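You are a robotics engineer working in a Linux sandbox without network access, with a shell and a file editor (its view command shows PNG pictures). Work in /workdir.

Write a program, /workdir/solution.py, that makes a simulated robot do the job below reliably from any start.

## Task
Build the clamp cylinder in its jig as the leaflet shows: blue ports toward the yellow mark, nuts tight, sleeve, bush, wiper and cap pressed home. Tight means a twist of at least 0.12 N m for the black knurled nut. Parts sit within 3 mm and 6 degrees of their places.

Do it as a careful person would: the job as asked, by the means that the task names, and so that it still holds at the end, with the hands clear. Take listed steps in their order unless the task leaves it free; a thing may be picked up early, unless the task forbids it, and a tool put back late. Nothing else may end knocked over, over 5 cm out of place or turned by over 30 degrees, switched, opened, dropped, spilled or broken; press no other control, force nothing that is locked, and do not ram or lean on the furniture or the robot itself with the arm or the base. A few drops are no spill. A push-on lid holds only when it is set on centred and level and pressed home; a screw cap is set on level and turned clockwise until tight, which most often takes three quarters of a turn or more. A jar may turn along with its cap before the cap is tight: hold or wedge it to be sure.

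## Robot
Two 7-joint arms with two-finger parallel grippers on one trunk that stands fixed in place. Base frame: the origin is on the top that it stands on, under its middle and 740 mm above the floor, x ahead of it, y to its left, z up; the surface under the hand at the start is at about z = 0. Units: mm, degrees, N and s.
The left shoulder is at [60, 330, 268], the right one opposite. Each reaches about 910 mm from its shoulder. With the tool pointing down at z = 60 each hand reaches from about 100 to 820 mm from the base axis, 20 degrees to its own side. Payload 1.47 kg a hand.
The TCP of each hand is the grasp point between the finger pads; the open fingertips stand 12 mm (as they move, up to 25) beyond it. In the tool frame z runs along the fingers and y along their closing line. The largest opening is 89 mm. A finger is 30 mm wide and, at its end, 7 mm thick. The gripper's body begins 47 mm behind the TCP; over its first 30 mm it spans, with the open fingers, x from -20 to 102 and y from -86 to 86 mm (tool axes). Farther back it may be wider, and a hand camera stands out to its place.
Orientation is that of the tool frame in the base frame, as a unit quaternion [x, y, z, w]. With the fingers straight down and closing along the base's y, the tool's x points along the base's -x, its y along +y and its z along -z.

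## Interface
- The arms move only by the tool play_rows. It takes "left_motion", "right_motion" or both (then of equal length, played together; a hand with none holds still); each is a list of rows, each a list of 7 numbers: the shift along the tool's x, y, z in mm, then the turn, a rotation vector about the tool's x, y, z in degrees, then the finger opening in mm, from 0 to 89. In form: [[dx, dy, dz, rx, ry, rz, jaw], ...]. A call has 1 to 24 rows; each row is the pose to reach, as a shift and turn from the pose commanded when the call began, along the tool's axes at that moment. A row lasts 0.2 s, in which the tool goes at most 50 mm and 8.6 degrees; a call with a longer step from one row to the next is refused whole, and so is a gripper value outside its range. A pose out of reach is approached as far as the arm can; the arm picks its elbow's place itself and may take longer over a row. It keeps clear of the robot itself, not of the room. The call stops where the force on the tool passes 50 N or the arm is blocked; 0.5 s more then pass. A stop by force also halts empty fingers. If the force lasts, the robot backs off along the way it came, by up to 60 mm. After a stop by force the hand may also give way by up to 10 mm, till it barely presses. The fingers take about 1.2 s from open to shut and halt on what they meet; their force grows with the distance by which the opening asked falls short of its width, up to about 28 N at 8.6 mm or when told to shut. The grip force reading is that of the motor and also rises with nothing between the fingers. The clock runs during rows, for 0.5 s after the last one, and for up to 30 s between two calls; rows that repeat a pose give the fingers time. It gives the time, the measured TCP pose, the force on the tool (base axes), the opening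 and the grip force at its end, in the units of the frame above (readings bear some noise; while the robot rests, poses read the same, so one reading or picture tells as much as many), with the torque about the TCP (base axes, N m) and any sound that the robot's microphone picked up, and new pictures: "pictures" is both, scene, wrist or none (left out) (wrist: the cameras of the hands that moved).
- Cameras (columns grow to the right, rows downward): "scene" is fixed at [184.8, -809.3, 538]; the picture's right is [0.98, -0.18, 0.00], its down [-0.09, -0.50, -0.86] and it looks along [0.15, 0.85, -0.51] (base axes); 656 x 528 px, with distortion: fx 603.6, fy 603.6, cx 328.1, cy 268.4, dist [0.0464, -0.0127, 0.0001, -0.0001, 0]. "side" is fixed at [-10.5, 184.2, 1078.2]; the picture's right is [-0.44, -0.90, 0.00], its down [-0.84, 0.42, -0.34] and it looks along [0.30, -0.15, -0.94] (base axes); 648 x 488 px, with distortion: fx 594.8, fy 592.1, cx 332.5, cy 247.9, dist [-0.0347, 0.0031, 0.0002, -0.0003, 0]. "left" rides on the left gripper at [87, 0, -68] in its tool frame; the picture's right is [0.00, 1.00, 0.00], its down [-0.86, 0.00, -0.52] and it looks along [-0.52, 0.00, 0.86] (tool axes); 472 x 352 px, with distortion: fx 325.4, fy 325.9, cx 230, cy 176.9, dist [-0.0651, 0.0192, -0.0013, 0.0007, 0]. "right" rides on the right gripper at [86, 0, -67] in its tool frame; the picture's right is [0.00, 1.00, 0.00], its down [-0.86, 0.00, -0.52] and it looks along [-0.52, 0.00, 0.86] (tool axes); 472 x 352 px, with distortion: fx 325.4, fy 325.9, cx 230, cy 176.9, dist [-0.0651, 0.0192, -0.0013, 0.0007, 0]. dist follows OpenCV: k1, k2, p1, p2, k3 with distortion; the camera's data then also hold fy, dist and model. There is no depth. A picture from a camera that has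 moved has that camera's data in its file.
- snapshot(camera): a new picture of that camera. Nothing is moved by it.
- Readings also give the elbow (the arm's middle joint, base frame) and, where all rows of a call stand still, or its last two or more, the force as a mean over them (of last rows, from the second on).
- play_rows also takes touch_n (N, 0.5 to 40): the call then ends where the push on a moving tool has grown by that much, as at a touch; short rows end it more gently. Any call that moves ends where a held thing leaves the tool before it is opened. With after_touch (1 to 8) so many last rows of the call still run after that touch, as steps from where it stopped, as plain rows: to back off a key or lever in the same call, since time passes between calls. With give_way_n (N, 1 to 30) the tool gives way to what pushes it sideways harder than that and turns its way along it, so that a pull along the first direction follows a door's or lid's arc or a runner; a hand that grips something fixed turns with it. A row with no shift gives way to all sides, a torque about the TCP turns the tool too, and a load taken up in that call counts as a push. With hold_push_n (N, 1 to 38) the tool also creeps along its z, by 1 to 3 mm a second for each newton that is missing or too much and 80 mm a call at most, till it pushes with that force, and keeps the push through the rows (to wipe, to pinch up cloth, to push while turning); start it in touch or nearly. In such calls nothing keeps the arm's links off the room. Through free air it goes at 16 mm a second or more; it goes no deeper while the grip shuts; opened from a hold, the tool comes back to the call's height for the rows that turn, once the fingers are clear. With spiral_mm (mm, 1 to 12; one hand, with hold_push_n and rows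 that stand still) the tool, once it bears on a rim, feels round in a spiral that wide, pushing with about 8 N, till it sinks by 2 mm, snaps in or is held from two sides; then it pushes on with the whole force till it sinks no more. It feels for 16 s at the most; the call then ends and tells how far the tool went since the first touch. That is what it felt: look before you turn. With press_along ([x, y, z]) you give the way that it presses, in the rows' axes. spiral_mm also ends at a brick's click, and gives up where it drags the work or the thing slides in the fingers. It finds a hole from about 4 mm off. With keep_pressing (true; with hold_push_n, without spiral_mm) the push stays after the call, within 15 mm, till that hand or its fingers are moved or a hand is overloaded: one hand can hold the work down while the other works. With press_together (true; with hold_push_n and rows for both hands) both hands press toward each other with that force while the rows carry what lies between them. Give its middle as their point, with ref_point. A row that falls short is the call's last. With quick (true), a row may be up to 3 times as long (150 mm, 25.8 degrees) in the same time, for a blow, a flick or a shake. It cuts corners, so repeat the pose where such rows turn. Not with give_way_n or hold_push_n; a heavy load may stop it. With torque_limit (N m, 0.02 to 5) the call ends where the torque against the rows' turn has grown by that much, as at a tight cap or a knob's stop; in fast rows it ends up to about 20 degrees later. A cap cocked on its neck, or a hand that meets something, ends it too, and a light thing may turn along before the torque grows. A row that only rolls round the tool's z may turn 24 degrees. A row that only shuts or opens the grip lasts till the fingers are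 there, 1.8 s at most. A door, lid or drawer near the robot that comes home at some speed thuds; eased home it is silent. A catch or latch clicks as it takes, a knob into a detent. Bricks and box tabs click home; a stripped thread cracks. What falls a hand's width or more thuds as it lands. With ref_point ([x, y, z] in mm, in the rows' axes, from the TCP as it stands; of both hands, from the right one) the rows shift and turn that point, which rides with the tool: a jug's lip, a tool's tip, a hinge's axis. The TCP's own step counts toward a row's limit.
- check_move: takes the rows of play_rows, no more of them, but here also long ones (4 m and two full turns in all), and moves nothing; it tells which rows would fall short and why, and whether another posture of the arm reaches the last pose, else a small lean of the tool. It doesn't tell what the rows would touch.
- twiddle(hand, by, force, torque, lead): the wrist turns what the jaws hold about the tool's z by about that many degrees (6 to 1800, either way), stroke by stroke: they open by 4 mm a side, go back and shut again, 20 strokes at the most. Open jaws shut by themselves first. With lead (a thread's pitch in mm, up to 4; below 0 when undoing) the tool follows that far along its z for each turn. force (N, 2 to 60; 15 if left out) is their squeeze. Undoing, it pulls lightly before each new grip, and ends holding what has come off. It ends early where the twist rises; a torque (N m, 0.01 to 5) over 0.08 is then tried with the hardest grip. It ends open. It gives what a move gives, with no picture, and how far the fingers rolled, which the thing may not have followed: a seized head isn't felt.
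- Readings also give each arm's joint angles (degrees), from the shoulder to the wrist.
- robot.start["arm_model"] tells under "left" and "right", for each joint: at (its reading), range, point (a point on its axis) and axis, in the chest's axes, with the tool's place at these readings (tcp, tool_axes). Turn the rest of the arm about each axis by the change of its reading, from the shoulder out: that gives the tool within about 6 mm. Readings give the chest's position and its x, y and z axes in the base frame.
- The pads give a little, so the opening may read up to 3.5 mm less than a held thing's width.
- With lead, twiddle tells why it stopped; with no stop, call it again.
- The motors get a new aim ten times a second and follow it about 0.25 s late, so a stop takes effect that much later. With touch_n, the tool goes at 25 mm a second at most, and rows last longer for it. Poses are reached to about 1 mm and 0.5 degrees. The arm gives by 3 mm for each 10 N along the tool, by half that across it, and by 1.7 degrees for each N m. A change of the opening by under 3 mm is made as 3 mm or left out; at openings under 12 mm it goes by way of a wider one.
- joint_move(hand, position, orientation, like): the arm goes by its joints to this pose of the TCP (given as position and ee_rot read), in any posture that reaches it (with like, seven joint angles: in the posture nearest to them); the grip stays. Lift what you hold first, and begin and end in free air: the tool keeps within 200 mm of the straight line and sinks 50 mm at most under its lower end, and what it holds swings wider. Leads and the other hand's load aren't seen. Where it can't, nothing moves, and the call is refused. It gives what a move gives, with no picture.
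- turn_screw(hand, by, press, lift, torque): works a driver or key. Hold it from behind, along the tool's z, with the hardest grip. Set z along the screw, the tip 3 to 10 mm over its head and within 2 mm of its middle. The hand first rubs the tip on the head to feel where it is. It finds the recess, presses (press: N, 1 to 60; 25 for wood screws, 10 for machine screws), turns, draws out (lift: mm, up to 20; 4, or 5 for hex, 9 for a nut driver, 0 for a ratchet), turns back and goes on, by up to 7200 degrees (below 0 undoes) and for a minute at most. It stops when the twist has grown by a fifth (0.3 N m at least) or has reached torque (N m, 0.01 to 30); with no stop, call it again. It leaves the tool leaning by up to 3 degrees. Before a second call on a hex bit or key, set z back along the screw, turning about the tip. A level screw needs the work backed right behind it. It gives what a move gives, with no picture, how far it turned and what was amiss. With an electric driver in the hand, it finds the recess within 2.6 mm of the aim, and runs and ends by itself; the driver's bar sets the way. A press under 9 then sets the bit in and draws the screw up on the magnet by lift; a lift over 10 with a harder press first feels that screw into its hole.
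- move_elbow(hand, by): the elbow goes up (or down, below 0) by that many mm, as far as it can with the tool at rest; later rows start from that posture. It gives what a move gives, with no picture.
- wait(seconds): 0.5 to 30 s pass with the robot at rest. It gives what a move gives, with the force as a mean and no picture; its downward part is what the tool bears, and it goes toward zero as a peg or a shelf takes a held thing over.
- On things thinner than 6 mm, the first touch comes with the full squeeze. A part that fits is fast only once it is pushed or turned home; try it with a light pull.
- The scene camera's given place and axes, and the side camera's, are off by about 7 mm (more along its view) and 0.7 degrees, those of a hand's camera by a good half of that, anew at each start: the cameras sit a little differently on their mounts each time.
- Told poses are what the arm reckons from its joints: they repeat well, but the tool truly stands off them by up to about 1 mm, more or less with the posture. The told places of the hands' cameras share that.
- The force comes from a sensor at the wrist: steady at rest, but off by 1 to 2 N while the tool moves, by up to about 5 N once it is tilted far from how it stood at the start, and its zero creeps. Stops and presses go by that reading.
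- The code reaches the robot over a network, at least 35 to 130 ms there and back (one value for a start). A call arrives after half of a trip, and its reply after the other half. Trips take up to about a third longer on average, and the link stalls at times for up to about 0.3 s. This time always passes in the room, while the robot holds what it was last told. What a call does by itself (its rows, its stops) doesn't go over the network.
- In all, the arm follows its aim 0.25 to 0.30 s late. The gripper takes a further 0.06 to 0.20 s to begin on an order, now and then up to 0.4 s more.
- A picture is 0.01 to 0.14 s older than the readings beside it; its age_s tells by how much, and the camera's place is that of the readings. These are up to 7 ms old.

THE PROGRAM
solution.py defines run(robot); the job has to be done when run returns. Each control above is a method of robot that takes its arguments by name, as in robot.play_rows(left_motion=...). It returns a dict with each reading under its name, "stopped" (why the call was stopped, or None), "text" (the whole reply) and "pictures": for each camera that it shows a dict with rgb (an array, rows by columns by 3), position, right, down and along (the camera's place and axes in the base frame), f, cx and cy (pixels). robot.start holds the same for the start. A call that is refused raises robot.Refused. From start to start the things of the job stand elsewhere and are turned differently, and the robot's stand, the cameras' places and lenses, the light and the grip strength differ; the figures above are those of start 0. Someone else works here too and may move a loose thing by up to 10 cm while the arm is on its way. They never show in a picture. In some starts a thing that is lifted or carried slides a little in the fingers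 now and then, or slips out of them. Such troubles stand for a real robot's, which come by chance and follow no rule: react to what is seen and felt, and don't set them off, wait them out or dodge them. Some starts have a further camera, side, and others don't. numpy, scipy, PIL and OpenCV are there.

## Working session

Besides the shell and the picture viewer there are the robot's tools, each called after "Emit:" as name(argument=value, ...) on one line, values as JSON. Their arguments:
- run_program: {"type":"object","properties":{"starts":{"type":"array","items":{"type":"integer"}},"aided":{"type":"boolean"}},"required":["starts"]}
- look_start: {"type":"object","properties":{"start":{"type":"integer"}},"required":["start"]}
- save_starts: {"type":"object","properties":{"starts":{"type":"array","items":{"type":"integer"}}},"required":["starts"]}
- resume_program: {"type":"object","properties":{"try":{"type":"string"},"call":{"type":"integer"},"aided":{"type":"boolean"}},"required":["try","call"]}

Start 0 reads:
time: 0.0
left_position: [375.7, 270.5, 313.2]
left_ee_rot: [0.0, 1.0, 0.001, 0.0]
left_force: [0.0, 0.0, 0.0]
left_ft_torque: [0.0, 0.0, 0.0]
left_grip_width: 88.7
left_grasp_force: 0.1
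left_joint angles: [79.0, -51.6, -44.3, 128.9, -33.3, 92.7, -134.0]
left_elbow: [57.0, 539.0, 480.0]
right_position: [383.4, -79.1, 309.9]
right_ee_rot: [0.0, 1.0, 0.0, 0.0]
right_force: [0.0, 0.0, 0.0]
right_ft_torque: [0.0, 0.0, 0.0]
right_grip_width: 88.7
right_grasp_force: 0.1
right_joint angles: [42.5, -13.6, -4.2, 117.7, -1.0, 75.9, -141.3]
right_elbow: [49.0, -344.9, 565.1]
chest position: [-0.1, -0.3, 268.0]
chest axes: [[1.0, -0.0002, 0.0], [0.0002, 1.0, 0.0], [0.0, 0.0, 1.0]]
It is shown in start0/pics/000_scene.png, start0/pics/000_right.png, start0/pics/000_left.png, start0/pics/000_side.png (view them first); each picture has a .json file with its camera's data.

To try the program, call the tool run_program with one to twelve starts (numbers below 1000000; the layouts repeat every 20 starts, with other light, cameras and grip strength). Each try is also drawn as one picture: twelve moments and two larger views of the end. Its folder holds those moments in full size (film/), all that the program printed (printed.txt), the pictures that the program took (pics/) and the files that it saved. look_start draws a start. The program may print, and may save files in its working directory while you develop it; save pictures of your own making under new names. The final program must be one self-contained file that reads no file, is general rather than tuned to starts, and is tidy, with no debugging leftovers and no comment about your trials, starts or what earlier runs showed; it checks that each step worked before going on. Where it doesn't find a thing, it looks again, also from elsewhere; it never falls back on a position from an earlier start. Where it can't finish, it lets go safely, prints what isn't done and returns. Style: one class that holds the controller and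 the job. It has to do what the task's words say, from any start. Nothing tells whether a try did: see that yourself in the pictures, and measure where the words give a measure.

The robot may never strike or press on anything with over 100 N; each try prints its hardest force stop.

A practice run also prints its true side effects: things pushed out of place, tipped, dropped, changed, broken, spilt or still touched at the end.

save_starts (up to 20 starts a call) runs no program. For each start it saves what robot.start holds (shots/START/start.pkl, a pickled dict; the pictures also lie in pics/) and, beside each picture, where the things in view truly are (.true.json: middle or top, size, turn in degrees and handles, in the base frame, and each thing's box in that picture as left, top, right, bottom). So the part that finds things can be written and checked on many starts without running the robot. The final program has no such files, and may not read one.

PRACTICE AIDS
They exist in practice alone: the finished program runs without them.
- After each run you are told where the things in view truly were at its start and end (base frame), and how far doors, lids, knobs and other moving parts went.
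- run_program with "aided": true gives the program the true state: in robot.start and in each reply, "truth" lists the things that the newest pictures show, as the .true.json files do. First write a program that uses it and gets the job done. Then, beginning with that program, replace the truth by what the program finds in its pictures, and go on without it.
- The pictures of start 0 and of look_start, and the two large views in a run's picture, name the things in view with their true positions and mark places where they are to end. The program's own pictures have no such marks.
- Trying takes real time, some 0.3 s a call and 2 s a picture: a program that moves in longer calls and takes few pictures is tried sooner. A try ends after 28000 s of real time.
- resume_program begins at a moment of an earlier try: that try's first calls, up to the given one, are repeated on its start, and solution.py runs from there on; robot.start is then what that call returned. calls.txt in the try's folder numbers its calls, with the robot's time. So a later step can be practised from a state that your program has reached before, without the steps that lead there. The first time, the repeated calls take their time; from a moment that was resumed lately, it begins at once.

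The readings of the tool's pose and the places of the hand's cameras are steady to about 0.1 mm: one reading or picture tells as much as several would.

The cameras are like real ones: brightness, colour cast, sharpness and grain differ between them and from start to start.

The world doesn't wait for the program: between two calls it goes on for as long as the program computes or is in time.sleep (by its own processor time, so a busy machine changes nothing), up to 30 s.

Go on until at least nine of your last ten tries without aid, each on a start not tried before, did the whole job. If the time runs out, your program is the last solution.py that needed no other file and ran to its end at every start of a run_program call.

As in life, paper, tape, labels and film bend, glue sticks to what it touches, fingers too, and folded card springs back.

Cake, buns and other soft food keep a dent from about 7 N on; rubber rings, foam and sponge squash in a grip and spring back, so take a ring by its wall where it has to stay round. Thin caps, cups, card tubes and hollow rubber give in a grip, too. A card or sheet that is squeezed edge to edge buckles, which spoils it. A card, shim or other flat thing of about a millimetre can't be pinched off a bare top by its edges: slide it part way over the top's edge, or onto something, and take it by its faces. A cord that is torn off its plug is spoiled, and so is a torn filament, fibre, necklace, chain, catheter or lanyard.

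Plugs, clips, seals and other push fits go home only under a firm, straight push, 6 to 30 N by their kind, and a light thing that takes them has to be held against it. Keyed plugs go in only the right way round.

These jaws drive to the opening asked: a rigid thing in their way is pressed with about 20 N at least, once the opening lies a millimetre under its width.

```bash
cd /workdir; ls -laR . | head -50; for f in start0/pics/*.json; do echo $f; cat $f; echo; done; nproc; free -g; python3 -c "import cv2, numpy, scipy; print(cv2.__version__, numpy.__version__, scipy.__version__)"; python3 --version
```

```text
.:
total 16
drwxr-xr-x  4 agent agent 4096 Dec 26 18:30 .
drwxr-xr-x 22 root  root  4096 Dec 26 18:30 ..
drwxr-xr-x  2 agent agent 4096 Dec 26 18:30 pics
drwxr-xr-x  3 agent agent 4096 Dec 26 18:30 start0

./pics:
total 8
drwxr-xr-x 2 agent agent 4096 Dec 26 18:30 .
drwxr-xr-x 4 agent agent 4096 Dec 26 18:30 ..

./start0:
total 12
drwxr-xr-x 3 agent agent 4096 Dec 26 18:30 .
drwxr-xr-x 4 agent agent 4096 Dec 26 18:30 ..
drwxr-xr-x 2 agent agent 4096 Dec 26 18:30 pics

./start0/pics:
total 1268
drwxr-xr-x 2 agent agent   4096 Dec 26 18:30 .
drwxr-xr-x 3 agent agent   4096 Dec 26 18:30 ..
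-rw-r--r-- 1 agent agent    271 Jan  1  1970 000_left.json
-rw-r--r-- 1 agent agent 196178 Jan  1  1970 000_left.png
-rw-r--r-- 1 agent agent    268 Jan  1  1970 000_right.json
-rw-r--r-- 1 agent agent 193813 Jan  1  1970 000_right.png
-rw-r--r-- 1 agent agent    274 Jan  1  1970 000_scene.json
-rw-r--r-- 1 agent agent 441126 Jan  1  1970 000_scene.png
-rw-r--r-- 1 agent agent    273 Jan  1  1970 000_side.json
-rw-r--r-- 1 agent agent 435486 Jan  1  1970 000_side.png
start0/pics/000_left.json
{"position": [289.1, 269.4, 381.7], "right": [-0.0003, 1.0, 0.0009], "down": [0.8556, -0.0001, 0.5176], "along": [0.5176, 0.001, -0.8556], "f": 325.4, "cx": 230.0, "cy": 176.9, "fy": 325.9, "dist": [-0.0651, 0.0192, -0.0013, 0.0007, 0], "model": "radial", "age_s": 0.021}
start0/pics/000_right.json
{"position": [297.0, -77.9, 377.6], "right": [0.0005, 1.0, 0.0001], "down": [0.856, -0.0005, 0.517], "along": [0.517, -0.0002, -0.856], "f": 325.4, "cx": 230.0, "cy": 176.9, "fy": 325.9, "dist": [-0.0651, 0.0192, -0.0013, 0.0007, 0], "model": "radial", "age_s": 0.036}
start0/pics/000_scene.json
{"position": [184.8, -809.3, 538.0], "right": [0.9838, -0.1793, 0.0], "down": [-0.0908, -0.4983, -0.8623], "along": [0.1546, 0.8483, -0.5065], "f": 603.6, "cx": 328.1, "cy": 268.4, "fy": 603.6, "dist": [0.0464, -0.0127, 0.0001, -0.0001, 0], "model": "radial", "age_s": 0.07}
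start0/pics/000_side.json
{"position": [-10.5, 184.2, 1078.2], "right": [-0.4443, -0.8959, 0.0], "down": [-0.843, 0.418, -0.3387], "along": [0.3034, -0.1505, -0.9409], "f": 594.8, "cx": 332.5, "cy": 247.9, "fy": 592.1, "dist": [-0.0347, 0.0031, 0.0002, -0.0003, 0], "model": "radial", "age_s": 0.06}
2
               total        used        free      shared  buff/cache   available
Mem:               3           0           3           0           0           3
Swap:              0           0           0
4.12.0 2.3.5 1.16.1
Python 3.13.15
```

View /workdir/start0/pics/000_scene.png

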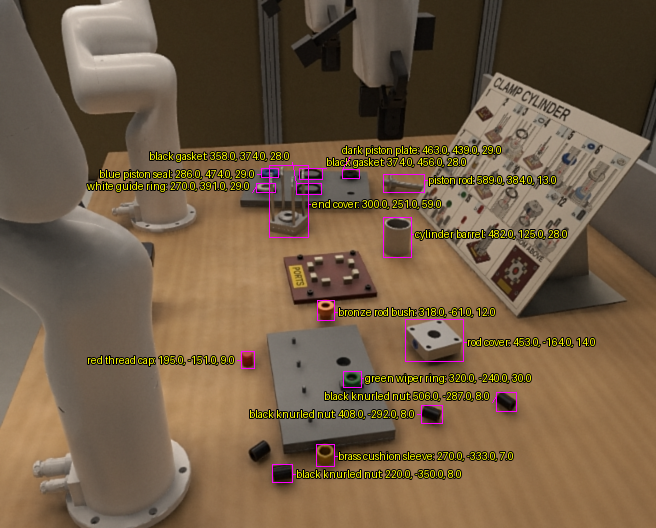

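View /workdir/start0/pics/000_right.png

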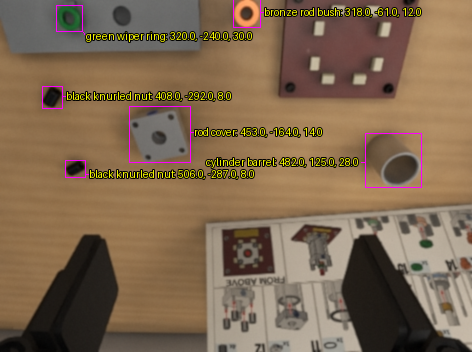

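View /workdir/start0/pics/000_left.png

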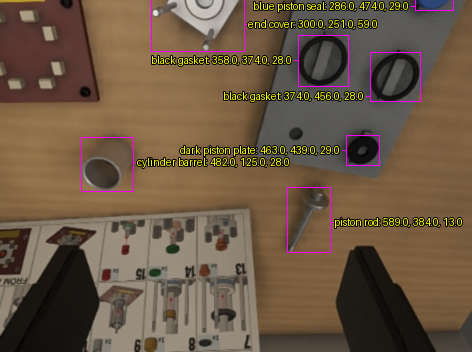

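View /workdir/start0/pics/000_side.png

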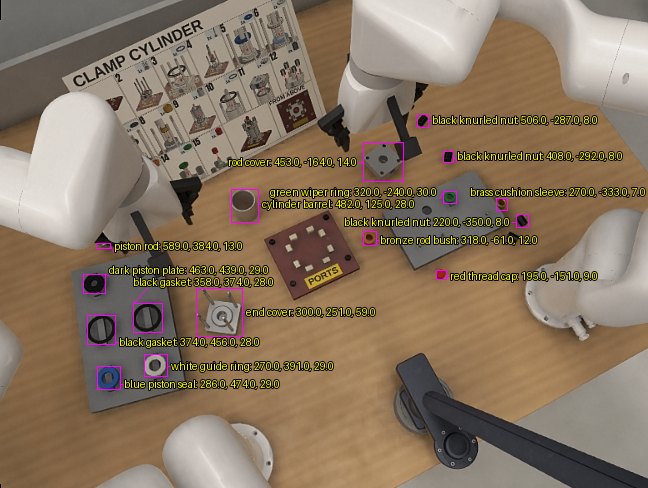

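Emit:
save_starts(starts=[0,1,2,3,4,5,6,7,8,9,10,11,12,13,14,15,16,17,18,19])

```text
shots/0: start.pkl, pics/000_scene.true.json, pics/000_right.true.json, pics/000_left.true.json, pics/000_side.true.json
shots/1: start.pkl, pics/000_scene.true.json, pics/000_right.true.json, pics/000_left.true.json, pics/000_side.true.json
shots/2: start.pkl, pics/000_scene.true.json, pics/000_right.true.json, pics/000_left.true.json, pics/000_side.true.json
shots/3: start.pkl, pics/000_scene.true.json, pics/000_right.true.json, pics/000_left.true.json, pics/000_side.true.json
shots/4: start.pkl, pics/000_scene.true.json, pics/000_right.true.json, pics/000_left.true.json, pics/000_side.true.json
shots/5: start.pkl, pics/000_scene.true.json, pics/000_right.true.json, pics/000_left.true.json, pics/000_side.true.json
shots/6: start.pkl, pics/000_scene.true.json, pics/000_right.true.json, pics/000_left.true.json, pics/000_side.true.json
shots/7: start.pkl, pics/000_scene.true.json, pics/000_right.true.json, pics/000_left.true.json, pics/000_side.true.json
shots/8: start.pkl, pics/000_scene.true.json, pics/000_right.true.json, pics/000_left.true.json, pics/000_side.true.json
shots/9: start.pkl, pics/000_scene.true.json, pics/000_right.true.json, pics/000_left.true.json, pics/000_side.true.json
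shots/10: start.pkl, pics/000_scene.true.json, pics/000_right.true.json, pics/000_left.true.json, pics/000_side.true.json
shots/11: start.pkl, pics/000_scene.true.json, pics/000_right.true.json, pics/000_left.true.json, pics/000_side.true.json
shots/12: start.pkl, pics/000_scene.true.json, pics/000_right.true.json, pics/000_left.true.json, pics/000_side.true.json
shots/13: start.pkl, pics/000_scene.true.json, pics/000_right.true.json, pics/000_left.true.json, pics/000_side.true.json
shots/14: start.pkl, pics/000_scene.true.json, pics/000_right.true.json, pics/000_left.true.json, pics/000_side.true.json
shots/15: start.pkl, pics/000_scene.true.json, pics/000_right.true.json, pics/000_left.true.json, pics/000_side.true.json
shots/16: start.pkl, pics/000_scene.true.json, pics/000_right.true.json, pics/000_left.true.json, pics/000_side.true.json
shots/17: start.pkl, pics/000_scene.true.json, pics/000_right.true.json, pics/000_left.true.json, pics/000_side.true.json
shots/18: start.pkl, pics/000_scene.true.json, pics/000_right.true.json, pics/000_left.true.json, pics/000_side.true.json
shots/19: start.pkl, pics/000_scene.true.json, pics/000_right.true.json, pics/000_left.true.json, pics/000_side.true.json
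```

```bash
cd /workdir; ls -R shots/0; cat shots/0/pics/000_side.true.json; echo; cat shots/0/pics/000_scene.true.json; python3 -c "
import pickle
d=pickle.load(open('shots/0/start.pkl','rb'))
for k,v in d.items():
    if k=='pictures':
        for c,p in v.items(): print(c,{a:(b if a!='rgb' else b.shape) for a,b in p.items()})
    else: print(k,v)
"
```

```text
shots/0:
pics
start.pkl

shots/0/pics:
000_left.json
000_left.png
000_left.true.json
000_right.json
000_right.png
000_right.true.json
000_scene.json
000_scene.png
000_scene.true.json
000_side.json
000_side.png
000_side.true.json
{"time_s": 0.0, "things": [{"name": "end cover", "centre": [300.0, 251.0, 59.0], "size": [58.0, 58.0, 117.0], "yaw": 146.0, "tilt": 0, "foot_top_z": [0.0, 117.0], "box": [196, 288, 242, 336]}, {"name": "piston rod", "centre": [589.0, 384.0, 13.0], "size": [39.0, 39.0, 127.0], "yaw": 77.0, "tilt": 97, "foot_top_z": [-18.0, 44.0], "box": [96, 243, 110, 248]}, {"name": "black gasket", "centre": [374.0, 456.0, 28.0], "size": [52.0, 52.0, 4.0], "yaw": -101.0, "tilt": 0, "foot_top_z": [26.0, 30.0], "box": [87, 315, 115, 344]}, {"name": "black gasket", "centre": [358.0, 374.0, 28.0], "size": [52.0, 52.0, 4.0], "yaw": -101.0, "tilt": 0, "foot_top_z": [26.0, 30.0], "box": [133, 303, 162, 332]}, {"name": "blue piston seal", "centre": [286.0, 474.0, 29.0], "size": [39.0, 39.0, 6.0], "yaw": -101.0, "tilt": 0, "foot_top_z": [26.0, 32.0], "box": [97, 366, 120, 389]}, {"name": "white guide ring", "centre": [270.0, 391.0, 29.0], "size": [39.0, 39.0, 6.0], "yaw": -101.0, "tilt": 0, "foot_top_z": [26.0, 32.0], "box": [144, 354, 167, 376]}, {"name": "dark piston plate", "centre": [463.0, 439.0, 29.0], "size": [38.0, 38.0, 6.0], "yaw": -101.0, "tilt": 0, "foot_top_z": [26.0, 32.0], "box": [83, 274, 105, 293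]}, {"name": "cylinder barrel", "centre": [482.0, 125.0, 28.0], "size": [47.0, 47.0, 56.0], "yaw": -18.0, "tilt": 0, "foot_top_z": [0.0, 56.0], "box": [231, 189, 258, 222]}, {"name": "rod cover", "centre": [453.0, -164.0, 14.0], "size": [58.0, 58.0, 27.0], "yaw": -77.0, "tilt": 0, "foot_top_z": [0.0, 27.0], "box": [363, 142, 403, 181]}, {"name": "brass cushion sleeve", "centre": [270.0, -333.0, 7.0], "size": [20.0, 20.0, 14.0], "yaw": -102.0, "tilt": 0, "foot_top_z": [0.0, 14.0], "box": [496, 198, 507, 210]}, {"name": "bronze rod bush", "centre": [318.0, -61.0, 12.0], "size": [26.0, 26.0, 23.0], "yaw": 70.0, "tilt": 0, "foot_top_z": [0.0, 23.0], "box": [363, 231, 376, 245]}, {"name": "green wiper ring", "centre": [320.0, -240.0, 30.0], "size": [23.0, 23.0, 8.0], "yaw": -90.0, "tilt": 0, "foot_top_z": [26.0, 34.0], "box": [443, 191, 456, 203]}, {"name": "red thread cap", "centre": [195.0, -151.0, 9.0], "size": [16.0, 16.0, 18.0], "yaw": 123.0, "tilt": 0, "foot_top_z": [0.0, 18.0], "box": [436, 270, 446, 279]}, {"name": "black knurled nut", "centre": [408.0, -292.0, 8.0], "size": [16.0, 16.0, 20.0], "yaw": -137.0, "tilt": 90, "foot_top_z": [0.0, 16.0], "box": [443, 151, 453, 162]}, {"name": "black knurled nut", "centre": [506.0, -287.0, 8.0], "size": [16.0, 16.0, 20.0], "yaw": -173.0, "tilt": 90, "foot_top_z": [0.0, 16.0], "box": [417, 114, 428, 127]}, {"name": "black knurled nut", "centre": [220.0, -350.0, 8.0], "size": [16.0, 16.0, 20.0], "yaw": 81.0, "tilt": 90, "foot_top_z": [0.0, 16.0], "box": [516, 214, 528, 227]}]}
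{"time_s": 0.0, "things": [{"name": "end cover", "centre": [300.0, 251.0, 59.0], "size": [58.0, 58.0, 117.0], "yaw": 146.0, "tilt": 0, "foot_top_z": [0.0, 117.0], "box": [269, 165, 308, 237]}, {"name": "piston rod", "centre": [589.0, 384.0, 13.0], "size": [39.0, 39.0, 127.0], "yaw": 77.0, "tilt": 97, "foot_top_z": [-18.0, 44.0], "box": [383, 174, 424, 192]}, {"name": "black gasket", "centre": [374.0, 456.0, 28.0], "size": [52.0, 52.0, 4.0], "yaw": -101.0, "tilt": 0, "foot_top_z": [26.0, 30.0], "box": [299, 168, 322, 179]}, {"name": "black gasket", "centre": [358.0, 374.0, 28.0], "size": [52.0, 52.0, 4.0], "yaw": -101.0, "tilt": 0, "foot_top_z": [26.0, 30.0], "box": [296, 183, 321, 194]}, {"name": "blue piston seal", "centre": [286.0, 474.0, 29.0], "size": [39.0, 39.0, 6.0], "yaw": -101.0, "tilt": 0, "foot_top_z": [26.0, 32.0], "box": [261, 168, 278, 177]}, {"name": "white guide ring", "centre": [270.0, 391.0, 29.0], "size": [39.0, 39.0, 6.0], "yaw": -101.0, "tilt": 0, "foot_top_z": [26.0, 32.0], "box": [256, 183, 275, 192]}, {"name": "dark piston plate", "centre": [463.0, 439.0, 29.0], "size": [38.0, 38.0, 6.0], "yaw": -101.0, "tilt": 0, "foot_top_z": [26.0, 32.0], "box": [342, 169, 359, 178]}, {"name": "cylinder barrel", "centre": [482.0, 125.0, 28.0], "size": [47.0, 47.0, 56.0], "yaw": -18.0, "tilt": 0, "foot_top_z": [0.0, 56.0], "box": [383, 217, 411, 257]}, {"name": "rod cover", "centre": [453.0, -164.0, 14.0], "size": [58.0, 58.0, 27.0], "yaw": -77.0, "tilt": 0, "foot_top_z": [0.0, 27.0], "box": [405, 319, 463, 361]}, {"name": "brass cushion sleeve", "centre": [270.0, -333.0, 7.0], "size": [20.0, 20.0, 14.0], "yaw": -102.0, "tilt": 0, "foot_top_z": [0.0, 14.0], "box": [316, 444, 334, 466]}, {"name": "bronze rod bush", "centre": [318.0, -61.0, 12.0], "size": [26.0, 26.0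, 23.0], "yaw": 70.0, "tilt": 0, "foot_top_z": [0.0, 23.0], "box": [317, 300, 334, 320]}, {"name": "green wiper ring", "centre": [320.0, -240.0, 30.0], "size": [23.0, 23.0, 8.0], "yaw": -90.0, "tilt": 0, "foot_top_z": [26.0, 34.0], "box": [343, 371, 361, 387]}, {"name": "red thread cap", "centre": [195.0, -151.0, 9.0], "size": [16.0, 16.0, 18.0], "yaw": 123.0, "tilt": 0, "foot_top_z": [0.0, 18.0], "box": [241, 351, 254, 368]}, {"name": "black knurled nut", "centre": [408.0, -292.0, 8.0], "size": [16.0, 16.0, 20.0], "yaw": -137.0, "tilt": 90, "foot_top_z": [0.0, 16.0], "box": [421, 405, 442, 423]}, {"name": "black knurled nut", "centre": [506.0, -287.0, 8.0], "size": [16.0, 16.0, 20.0], "yaw": -173.0, "tilt": 90, "foot_top_z": [0.0, 16.0], "box": [496, 392, 516, 411]}, {"name": "black knurled nut", "centre": [220.0, -350.0, 8.0], "size": [16.0, 16.0, 20.0], "yaw": 81.0, "tilt": 90, "foot_top_z": [0.0, 16.0], "box": [272, 464, 292, 482]}]}stopped None
text time: 0.0
left_position: [375.7, 270.5, 313.2]
left_ee_rot: [0.0, 1.0, 0.001, 0.0]
left_force: [0.0, 0.0, 0.0]
left_ft_torque: [0.0, 0.0, 0.0]
left_grip_width: 88.7
left_grasp_force: 0.1
left_joint angles: [79.0, -51.6, -44.3, 128.9, -33.3, 92.7, -134.0]
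left_elbow: [57.0, 539.0, 480.0]
right_position: [383.4, -79.1, 309.9]
right_ee_rot: [0.0, 1.0, 0.0, 0.0]
right_force: [0.0, 0.0, 0.0]
right_ft_torque: [0.0, 0.0, 0.0]
right_grip_width: 88.7
right_grasp_force: 0.1
right_joint angles: [42.5, -13.6, -4.2, 117.7, -1.0, 75.9, -141.3]
right_elbow: [49.0, -344.9, 565.1]
chest position: [-0.1, -0.3, 268.0]
chest axes: [[1.0, -0.0002, 0.0], [0.0002, 1.0, 0.0], [0.0, 0.0, 1.0]]
time 0.0
left_position [375.7, 270.5, 313.2]
left_ee_rot [0.0, 1.0, 0.001, 0.0]
left_force [0.0, 0.0, 0.0]
left_ft_torque [0.0, 0.0, 0.0]
left_grip_width 88.7
left_grasp_force 0.1
left_joint angles [79.0, -51.6, -44.3, 128.9, -33.3, 92.7, -134.0]
left_elbow [57.0, 539.0, 480.0]
right_position [383.4, -79.1, 309.9]
right_ee_rot [0.0, 1.0, 0.0, 0.0]
right_force [0.0, 0.0, 0.0]
right_ft_torque [0.0, 0.0, 0.0]
right_grip_width 88.7
right_grasp_force 0.1
right_joint angles [42.5, -13.6, -4.2, 117.7, -1.0, 75.9, -141.3]
right_elbow [49.0, -344.9, 565.1]
chest position [-0.1, -0.3, 268.0]
chest axes [[1.0, -0.0002, 0.0], [0.0002, 1.0, 0.0], [0.0, 0.0, 1.0]]
scene {'position': array([ 184.8, -809.3,  538. ]), 'right': array([ 0.9838, -0.1793,  0.    ]), 'down': array([-0.0908, -0.4983, -0.8623]), 'along': array([ 0.1546,  0.8483, -0.5065]), 'f': 603.6, 'cx': 328.1, 'cy': 268.4, 'fy': 603.6, 'dist': array([ 0.0464, -0.0127,  0.0001, -0.0001,  0.    ]), 'model': 'radial', 'age_s': 0.07, 'rgb': (528, 656, 3)}
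right {'position': array([297. , -77.9, 377.6]), 'right': array([5.e-04, 1.e+00, 1.e-04]), 'down': array([ 8.56e-01, -5.00e-04,  5.17e-01]), 'along': array([ 5.17e-01, -2.00e-04, -8.56e-01]), 'f': 325.4, 'cx': 230.0, 'cy': 176.9, 'fy': 325.9, 'dist': array([-0.0651,  0.0192, -0.0013,  0.0007,  0.    ]), 'model': 'radial', 'age_s': 0.036, 'rgb': (352, 472, 3)}
left {'position': array([289.1, 269.4, 381.7]), 'right': array([-3.e-04,  1.e+00,  9.e-04]), 'down': array([ 8.556e-01, -1.000e-04,  5.176e-01]), 'along': array([ 0.5176,  0.001 , -0.8556]), 'f': 325.4, 'cx': 230.0, 'cy': 176.9, 'fy': 325.9, 'dist': array([-0.0651,  0.0192, -0.0013,  0.0007,  0.    ]), 'model': 'radial', 'age_s': 0.021, 'rgb': (352, 472, 3)}
side {'position': array([ -10.5,  184.2, 1078.2]), 'right': array([-0.4443, -0.8959,  0.    ]), 'down': array([-0.843 ,  0.418 , -0.3387]), 'along': array([ 0.3034, -0.1505, -0.9409]), 'f': 594.8, 'cx': 332.5, 'cy': 247.9, 'fy': 592.1, 'dist': array([-0.0347,  0.0031,  0.0002, -0.0003,  0.    ]), 'model': 'radial', 'age_s': 0.06, 'rgb': (488, 648, 3)}
arm_model {'left': {'at': [79.01, -51.57, -44.34, 128.86, -33.27, 92.7, -134.0], 'range': [[-175.0, 175.0], [-116.0, 118.0], [-175.0, 175.0], [-3.0, 181.0], [-175.0, 175.0], [-95.0, 178.0], [-175.0, 175.0]], 'point': [[60.0, 330.0, 0.0], [60.0, 330.0, 0.0], [16.2, 555.3, 182.2], [56.7, 539.4, 211.6], [322.9, 325.0, 292.2], [322.9, 325.0, 292.2], [375.7, 270.4, 195.1]], 'axis': [[0.0, 0.0, -1.0], [0.9817, 0.1906, 0.0], [0.1493, -0.769, -0.6216], [0.6193, 0.5628, -0.5475], [-0.694, 0.7185, -0.0463], [0.7193, 0.6947, 0.0005], [0.0002, -0.0009, 1.0]], 'slides': [False, False, False, False, False, False, False], 'tcp': [375.6, 270.5, 45.3], 'tool_axes': [[-1.0, -0.0001, 0.0002], [-0.0001, 1.0, 0.0009], [-0.0002, 0.0009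, -1.0]]}, 'right': {'at': [42.52, -13.59, -4.18, 117.7, -0.99, 75.87, -141.27], 'range': [[-175.0, 175.0], [-116.0, 118.0], [-175.0, 175.0], [-3.0, 181.0], [-175.0, 175.0], [-95.0, 178.0], [-175.0, 175.0]], 'point': [[60.0, -330.0, 0.0], [60.0, -330.0, 0.0], [9.3, -376.5, 284.8], [49.4, -344.9, 297.1], [324.2, -126.5, 288.6], [324.2, -126.5, 288.6], [383.4, -79.0, 191.5]], 'axis': [[0.0, 0.0, 1.0], [-0.6759, 0.737, 0.0], [-0.1732, -0.1588, 0.972], [-0.6218, 0.783, 0.0171], [0.7567, 0.6063, -0.2444], [-0.6252, 0.7804, 0.0003], [-0.0005, 0.0001, -1.0]], 'slides': [False, False, False, False, False, False, False], 'tcp': [383.4, -79.0, 41.7], 'tool_axes': [[-1.0, 0.0005, 0.0005], [0.0005, 1.0, 0.0001], [-0.0005, 0.0001, -1.0]]}}
```

```bash
cd /workdir; mkdir -p tmp; python3 -c "
import pickle, numpy as np, cv2
from PIL import Image
ims=[]
for s in range(20):
    d=pickle.load(open(f'shots/{s}/start.pkl','rb'))
    p=d['pictures']
    print(s, list(p.keys()), d['left_position'], d['right_position'], d['left_ee_rot'], d['right_ee_rot'],[ (c,p[c]['rgb'].shape, round(p[c]['f']), p[c]['position'].round().tolist()) for c in p])
for k in range(5):
    rows=[]
    for s in range(4*k,4*k+4):
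        d=pickle.load(open(f'shots/{s}/start.pkl','rb'))
        p=d['pictures']
        a=cv2.resize(p['scene']['rgb'],(656,500)); b=cv2.resize(p['side']['rgb'],(656,500))
        rows.append(np.vstack([a,b]))
    Image.fromarray(np.hstack(rows[:2])).save(f'tmp/m{2*k}.png')
    Image.fromarray(np.hstack(rows[2:])).save(f'tmp/m{2*k+1}.png')
"
```

```text
0 ['scene', 'right', 'left', 'side'] [375.7, 270.5, 313.2] [383.4, -79.1, 309.9] [0.0, 1.0, 0.001, 0.0] [0.0, 1.0, 0.0, 0.0] [('scene', (528, 656, 3), 604, [185.0, -809.0, 538.0]), ('right', (352, 472, 3), 325, [297.0, -78.0, 378.0]), ('left', (352, 472, 3), 325, [289.0, 269.0, 382.0]), ('side', (488, 648, 3), 595, [-10.0, 184.0, 1078.0])]
1 ['scene', 'right', 'left', 'side'] [388.2, 510.1, 348.0] [386.8, 62.8, 315.2] [0.0, 1.0, 0.0, 0.0] [0.0, 1.0, 0.0, 0.0] [('scene', (528, 656, 3), 613, [277.0, -666.0, 487.0]), ('right', (352, 472, 3), 325, [300.0, 61.0, 384.0]), ('left', (352, 472, 3), 325, [301.0, 511.0, 416.0]), ('side', (488, 648, 3), 592, [-137.0, -215.0, 897.0])]
2 ['scene', 'right', 'left', 'side'] [376.3, 108.6, 326.2] [560.2, -361.1, 264.3] [0.0, 1.0, 0.0, 0.0] [0.0, 1.0, 0.0, 0.001] [('scene', (528, 656, 3), 705, [147.0, 763.0, 342.0]), ('right', (352, 472, 3), 325, [474.0, -361.0, 333.0]), ('left', (352, 472, 3), 325, [289.0, 109.0, 394.0]), ('side', (488, 648, 3), 499, [203.0, -253.0, 1112.0])]
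3 ['scene', 'right', 'left', 'side'] [351.1, 536.2, 350.2] [461.9, 33.3, 273.0] [0.0, 1.0, 0.0, 0.0] [0.0, 1.0, 0.0, 0.0] [('scene', (528, 656, 3), 705, [1120.0, -648.0, 697.0]), ('right', (352, 472, 3), 325, [376.0, 33.0, 342.0]), ('left', (352, 472, 3), 325, [264.0, 536.0, 419.0]), ('side', (488, 648, 3), 360, [21.0, -56.0, 1145.0])]
4 ['scene', 'right', 'left', 'side'] [371.0, 127.2, 349.2] [428.6, -174.5, 285.0] [-0.002, 1.0, 0.0, 0.0] [0.0, 1.0, 0.0, 0.0] [('scene', (528, 656, 3), 705, [199.0, -1108.0, 661.0]), ('right', (352, 472, 3), 325, [342.0, -175.0, 354.0]), ('left', (352, 472, 3), 325, [284.0, 128.0, 418.0]), ('side', (488, 648, 3), 525, [106.0, 6.0, 1041.0])]
5 ['scene', 'right', 'left', 'side'] [415.3, 380.1, 265.0] [461.2, -37.0, 342.1] [0.0, 1.0, 0.0, 0.0] [0.0, 1.0, 0.0, 0.0] [('scene', (528, 656, 3), 560, [832.0, -587.0, 533.0]), ('right', (352, 472, 3), 325, [376.0, -37.0, 411.0]), ('left', (352, 472, 3), 325, [328.0, 380.0, 333.0]), ('side', (488, 648, 3), 630, [66.0, 340.0, 1399.0])]
6 ['scene', 'right', 'left', 'side'] [392.0, 506.4, 315.8] [390.2, 34.8, 299.0] [0.0, 1.0, 0.0, 0.0] [0.0, 1.0, 0.0, 0.0] [('scene', (528, 656, 3), 618, [-45.0, 1108.0, 389.0]), ('right', (352, 472, 3), 325, [305.0, 35.0, 368.0]), ('left', (352, 472, 3), 325, [305.0, 506.0, 384.0]), ('side', (488, 648, 3), 635, [479.0, 613.0, 1390.0])]
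7 ['scene', 'right', 'left', 'side'] [419.9, 485.7, 271.2] [453.9, 89.8, 273.3] [0.0, 1.0, -0.001, 0.001] [0.0, 1.0, 0.0, 0.0] [('scene', (528, 656, 3), 636, [333.0, -565.0, 498.0]), ('right', (352, 472, 3), 325, [368.0, 90.0, 342.0]), ('left', (352, 472, 3), 325, [332.0, 486.0, 339.0]), ('side', (488, 648, 3), 635, [102.0, 214.0, 1008.0])]
8 ['scene', 'right', 'left', 'side'] [413.2, 400.7, 248.1] [463.0, 2.4, 251.0] [0.002, 1.0, 0.001, 0.0] [0.0, 1.0, 0.0, 0.001] [('scene', (528, 656, 3), 686, [490.0, 1075.0, 320.0]), ('right', (352, 472, 3), 325, [376.0, 3.0, 319.0]), ('left', (352, 472, 3), 325, [326.0, 400.0, 316.0]), ('side', (488, 648, 3), 635, [-109.0, -220.0, 922.0])]
9 ['scene', 'right', 'left', 'side'] [334.5, 494.8, 305.0] [386.7, 61.7, 340.3] [0.0, 1.0, 0.0, 0.0] [0.0, 1.0, 0.0, 0.0] [('scene', (528, 656, 3), 609, [238.0, -673.0, 428.0]), ('right', (352, 472, 3), 325, [299.0, 63.0, 409.0]), ('left', (352, 472, 3), 325, [248.0, 494.0, 373.0]), ('side', (488, 648, 3), 520, [157.0, 47.0, 1049.0])]
10 ['scene', 'right', 'left', 'side'] [425.2, 183.4, 258.7] [360.5, -152.8, 318.0] [0.0, 1.0, -0.001, 0.0] [0.001, 1.0, 0.0, -0.001] [('scene', (528, 656, 3), 705, [710.0, -1129.0, 529.0]), ('right', (352, 472, 3), 325, [273.0, -152.0, 387.0]), ('left', (352, 472, 3), 325, [339.0, 183.0, 327.0]), ('side', (488, 648, 3), 635, [42.0, -58.0, 1068.0])]
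11 ['scene', 'right', 'left', 'side'] [436.4, 154.5, 259.6] [403.2, -227.2, 328.0] [0.0, 1.0, 0.0, 0.0] [0.001, 1.0, 0.0, 0.001] [('scene', (528, 656, 3), 705, [67.0, -881.0, 474.0]), ('right', (352, 472, 3), 325, [317.0, -228.0, 397.0]), ('left', (352, 472, 3), 325, [352.0, 155.0, 325.0]), ('side', (488, 648, 3), 539, [118.0, 45.0, 1074.0])]
12 ['scene', 'right', 'left', 'side'] [491.4, -7.4, 242.0] [354.9, -431.6, 326.8] [0.0, 1.0, 0.0, 0.0] [0.0, 1.0, 0.001, 0.0] [('scene', (528, 656, 3), 568, [1002.0, 392.0, 334.0]), ('right', (352, 472, 3), 325, [269.0, -433.0, 396.0]), ('left', (352, 472, 3), 325, [405.0, -6.0, 310.0]), ('side', (488, 648, 3), 608, [-49.0, -67.0, 1383.0])]
13 ['scene', 'right', 'left', 'side'] [350.8, 174.0, 337.5] [371.6, -123.9, 312.5] [0.0, 1.0, -0.001, 0.001] [0.0, 1.0, 0.0, 0.0] [('scene', (528, 656, 3), 700, [42.0, 844.0, 356.0]), ('right', (352, 472, 3), 325, [285.0, -123.0, 382.0]), ('left', (352, 472, 3), 325, [264.0, 173.0, 406.0]), ('side', (488, 648, 3), 614, [46.0, -117.0, 1349.0])]
14 ['scene', 'right', 'left', 'side'] [382.8, 471.0, 294.9] [462.8, 10.4, 289.2] [0.0, 1.0, 0.0, 0.0] [0.0, 1.0, 0.0, 0.0] [('scene', (528, 656, 3), 628, [95.0, 1037.0, 498.0]), ('right', (352, 472, 3), 325, [376.0, 11.0, 358.0]), ('left', (352, 472, 3), 325, [296.0, 470.0, 363.0]), ('side', (488, 648, 3), 490, [192.0, 68.0, 1039.0])]
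15 ['scene', 'right', 'left', 'side'] [505.8, 434.1, 248.2] [498.9, -10.6, 268.6] [0.0, 1.0, 0.001, 0.0] [0.001, 1.0, 0.0, 0.0] [('scene', (528, 656, 3), 657, [74.0, -784.0, 417.0]), ('right', (352, 472, 3), 325, [413.0, -12.0, 338.0]), ('left', (352, 472, 3), 325, [418.0, 435.0, 317.0]), ('side', (488, 648, 3), 629, [56.0, -22.0, 1078.0])]
16 ['scene', 'right', 'left', 'side'] [437.1, 152.7, 261.6] [391.9, -246.6, 279.3] [0.0, 1.0, 0.0, 0.0] [0.001, 1.0, 0.0, 0.0] [('scene', (528, 656, 3), 676, [-15.0, -952.0, 431.0]), ('right', (352, 472, 3), 325, [304.0, -247.0, 348.0]), ('left', (352, 472, 3), 325, [350.0, 153.0, 330.0]), ('side', (488, 648, 3), 600, [100.0, -60.0, 1093.0])]
17 ['scene', 'right', 'left', 'side'] [359.1, 396.2, 324.7] [462.0, 11.8, 300.1] [0.001, 1.0, 0.0, 0.0] [0.0, 1.0, 0.0, 0.0] [('scene', (528, 656, 3), 601, [457.0, -752.0, 346.0]), ('right', (352, 472, 3), 325, [376.0, 12.0, 369.0]), ('left', (352, 472, 3), 325, [272.0, 396.0, 393.0]), ('side', (488, 648, 3), 507, [-10.0, 240.0, 1115.0])]
18 ['scene', 'right', 'left', 'side'] [420.9, 192.1, 253.8] [417.0, -201.3, 311.4] [0.0, 1.0, 0.0, 0.0] [0.001, 1.0, 0.0, 0.001] [('scene', (528, 656, 3), 554, [1356.0, -145.0, 406.0]), ('right', (352, 472, 3), 325, [331.0, -201.0, 380.0]), ('left', (352, 472, 3), 325, [334.0, 192.0, 322.0]), ('side', (488, 648, 3), 552, [652.0, -152.0, 1058.0])]
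19 ['scene', 'right', 'left', 'side'] [68.8, 730.5, 305.7] [456.9, 72.4, 262.0] [0.001, 1.0, 0.0, 0.0] [0.0, 1.0, 0.0, 0.0] [('scene', (528, 656, 3), 705, [112.0, -662.0, 335.0]), ('right', (352, 472, 3), 325, [370.0, 72.0, 331.0]), ('left', (352, 472, 3), 325, [-17.0, 731.0, 374.0]), ('side', (488, 648, 3), 629, [156.0, 155.0, 1142.0])]
```

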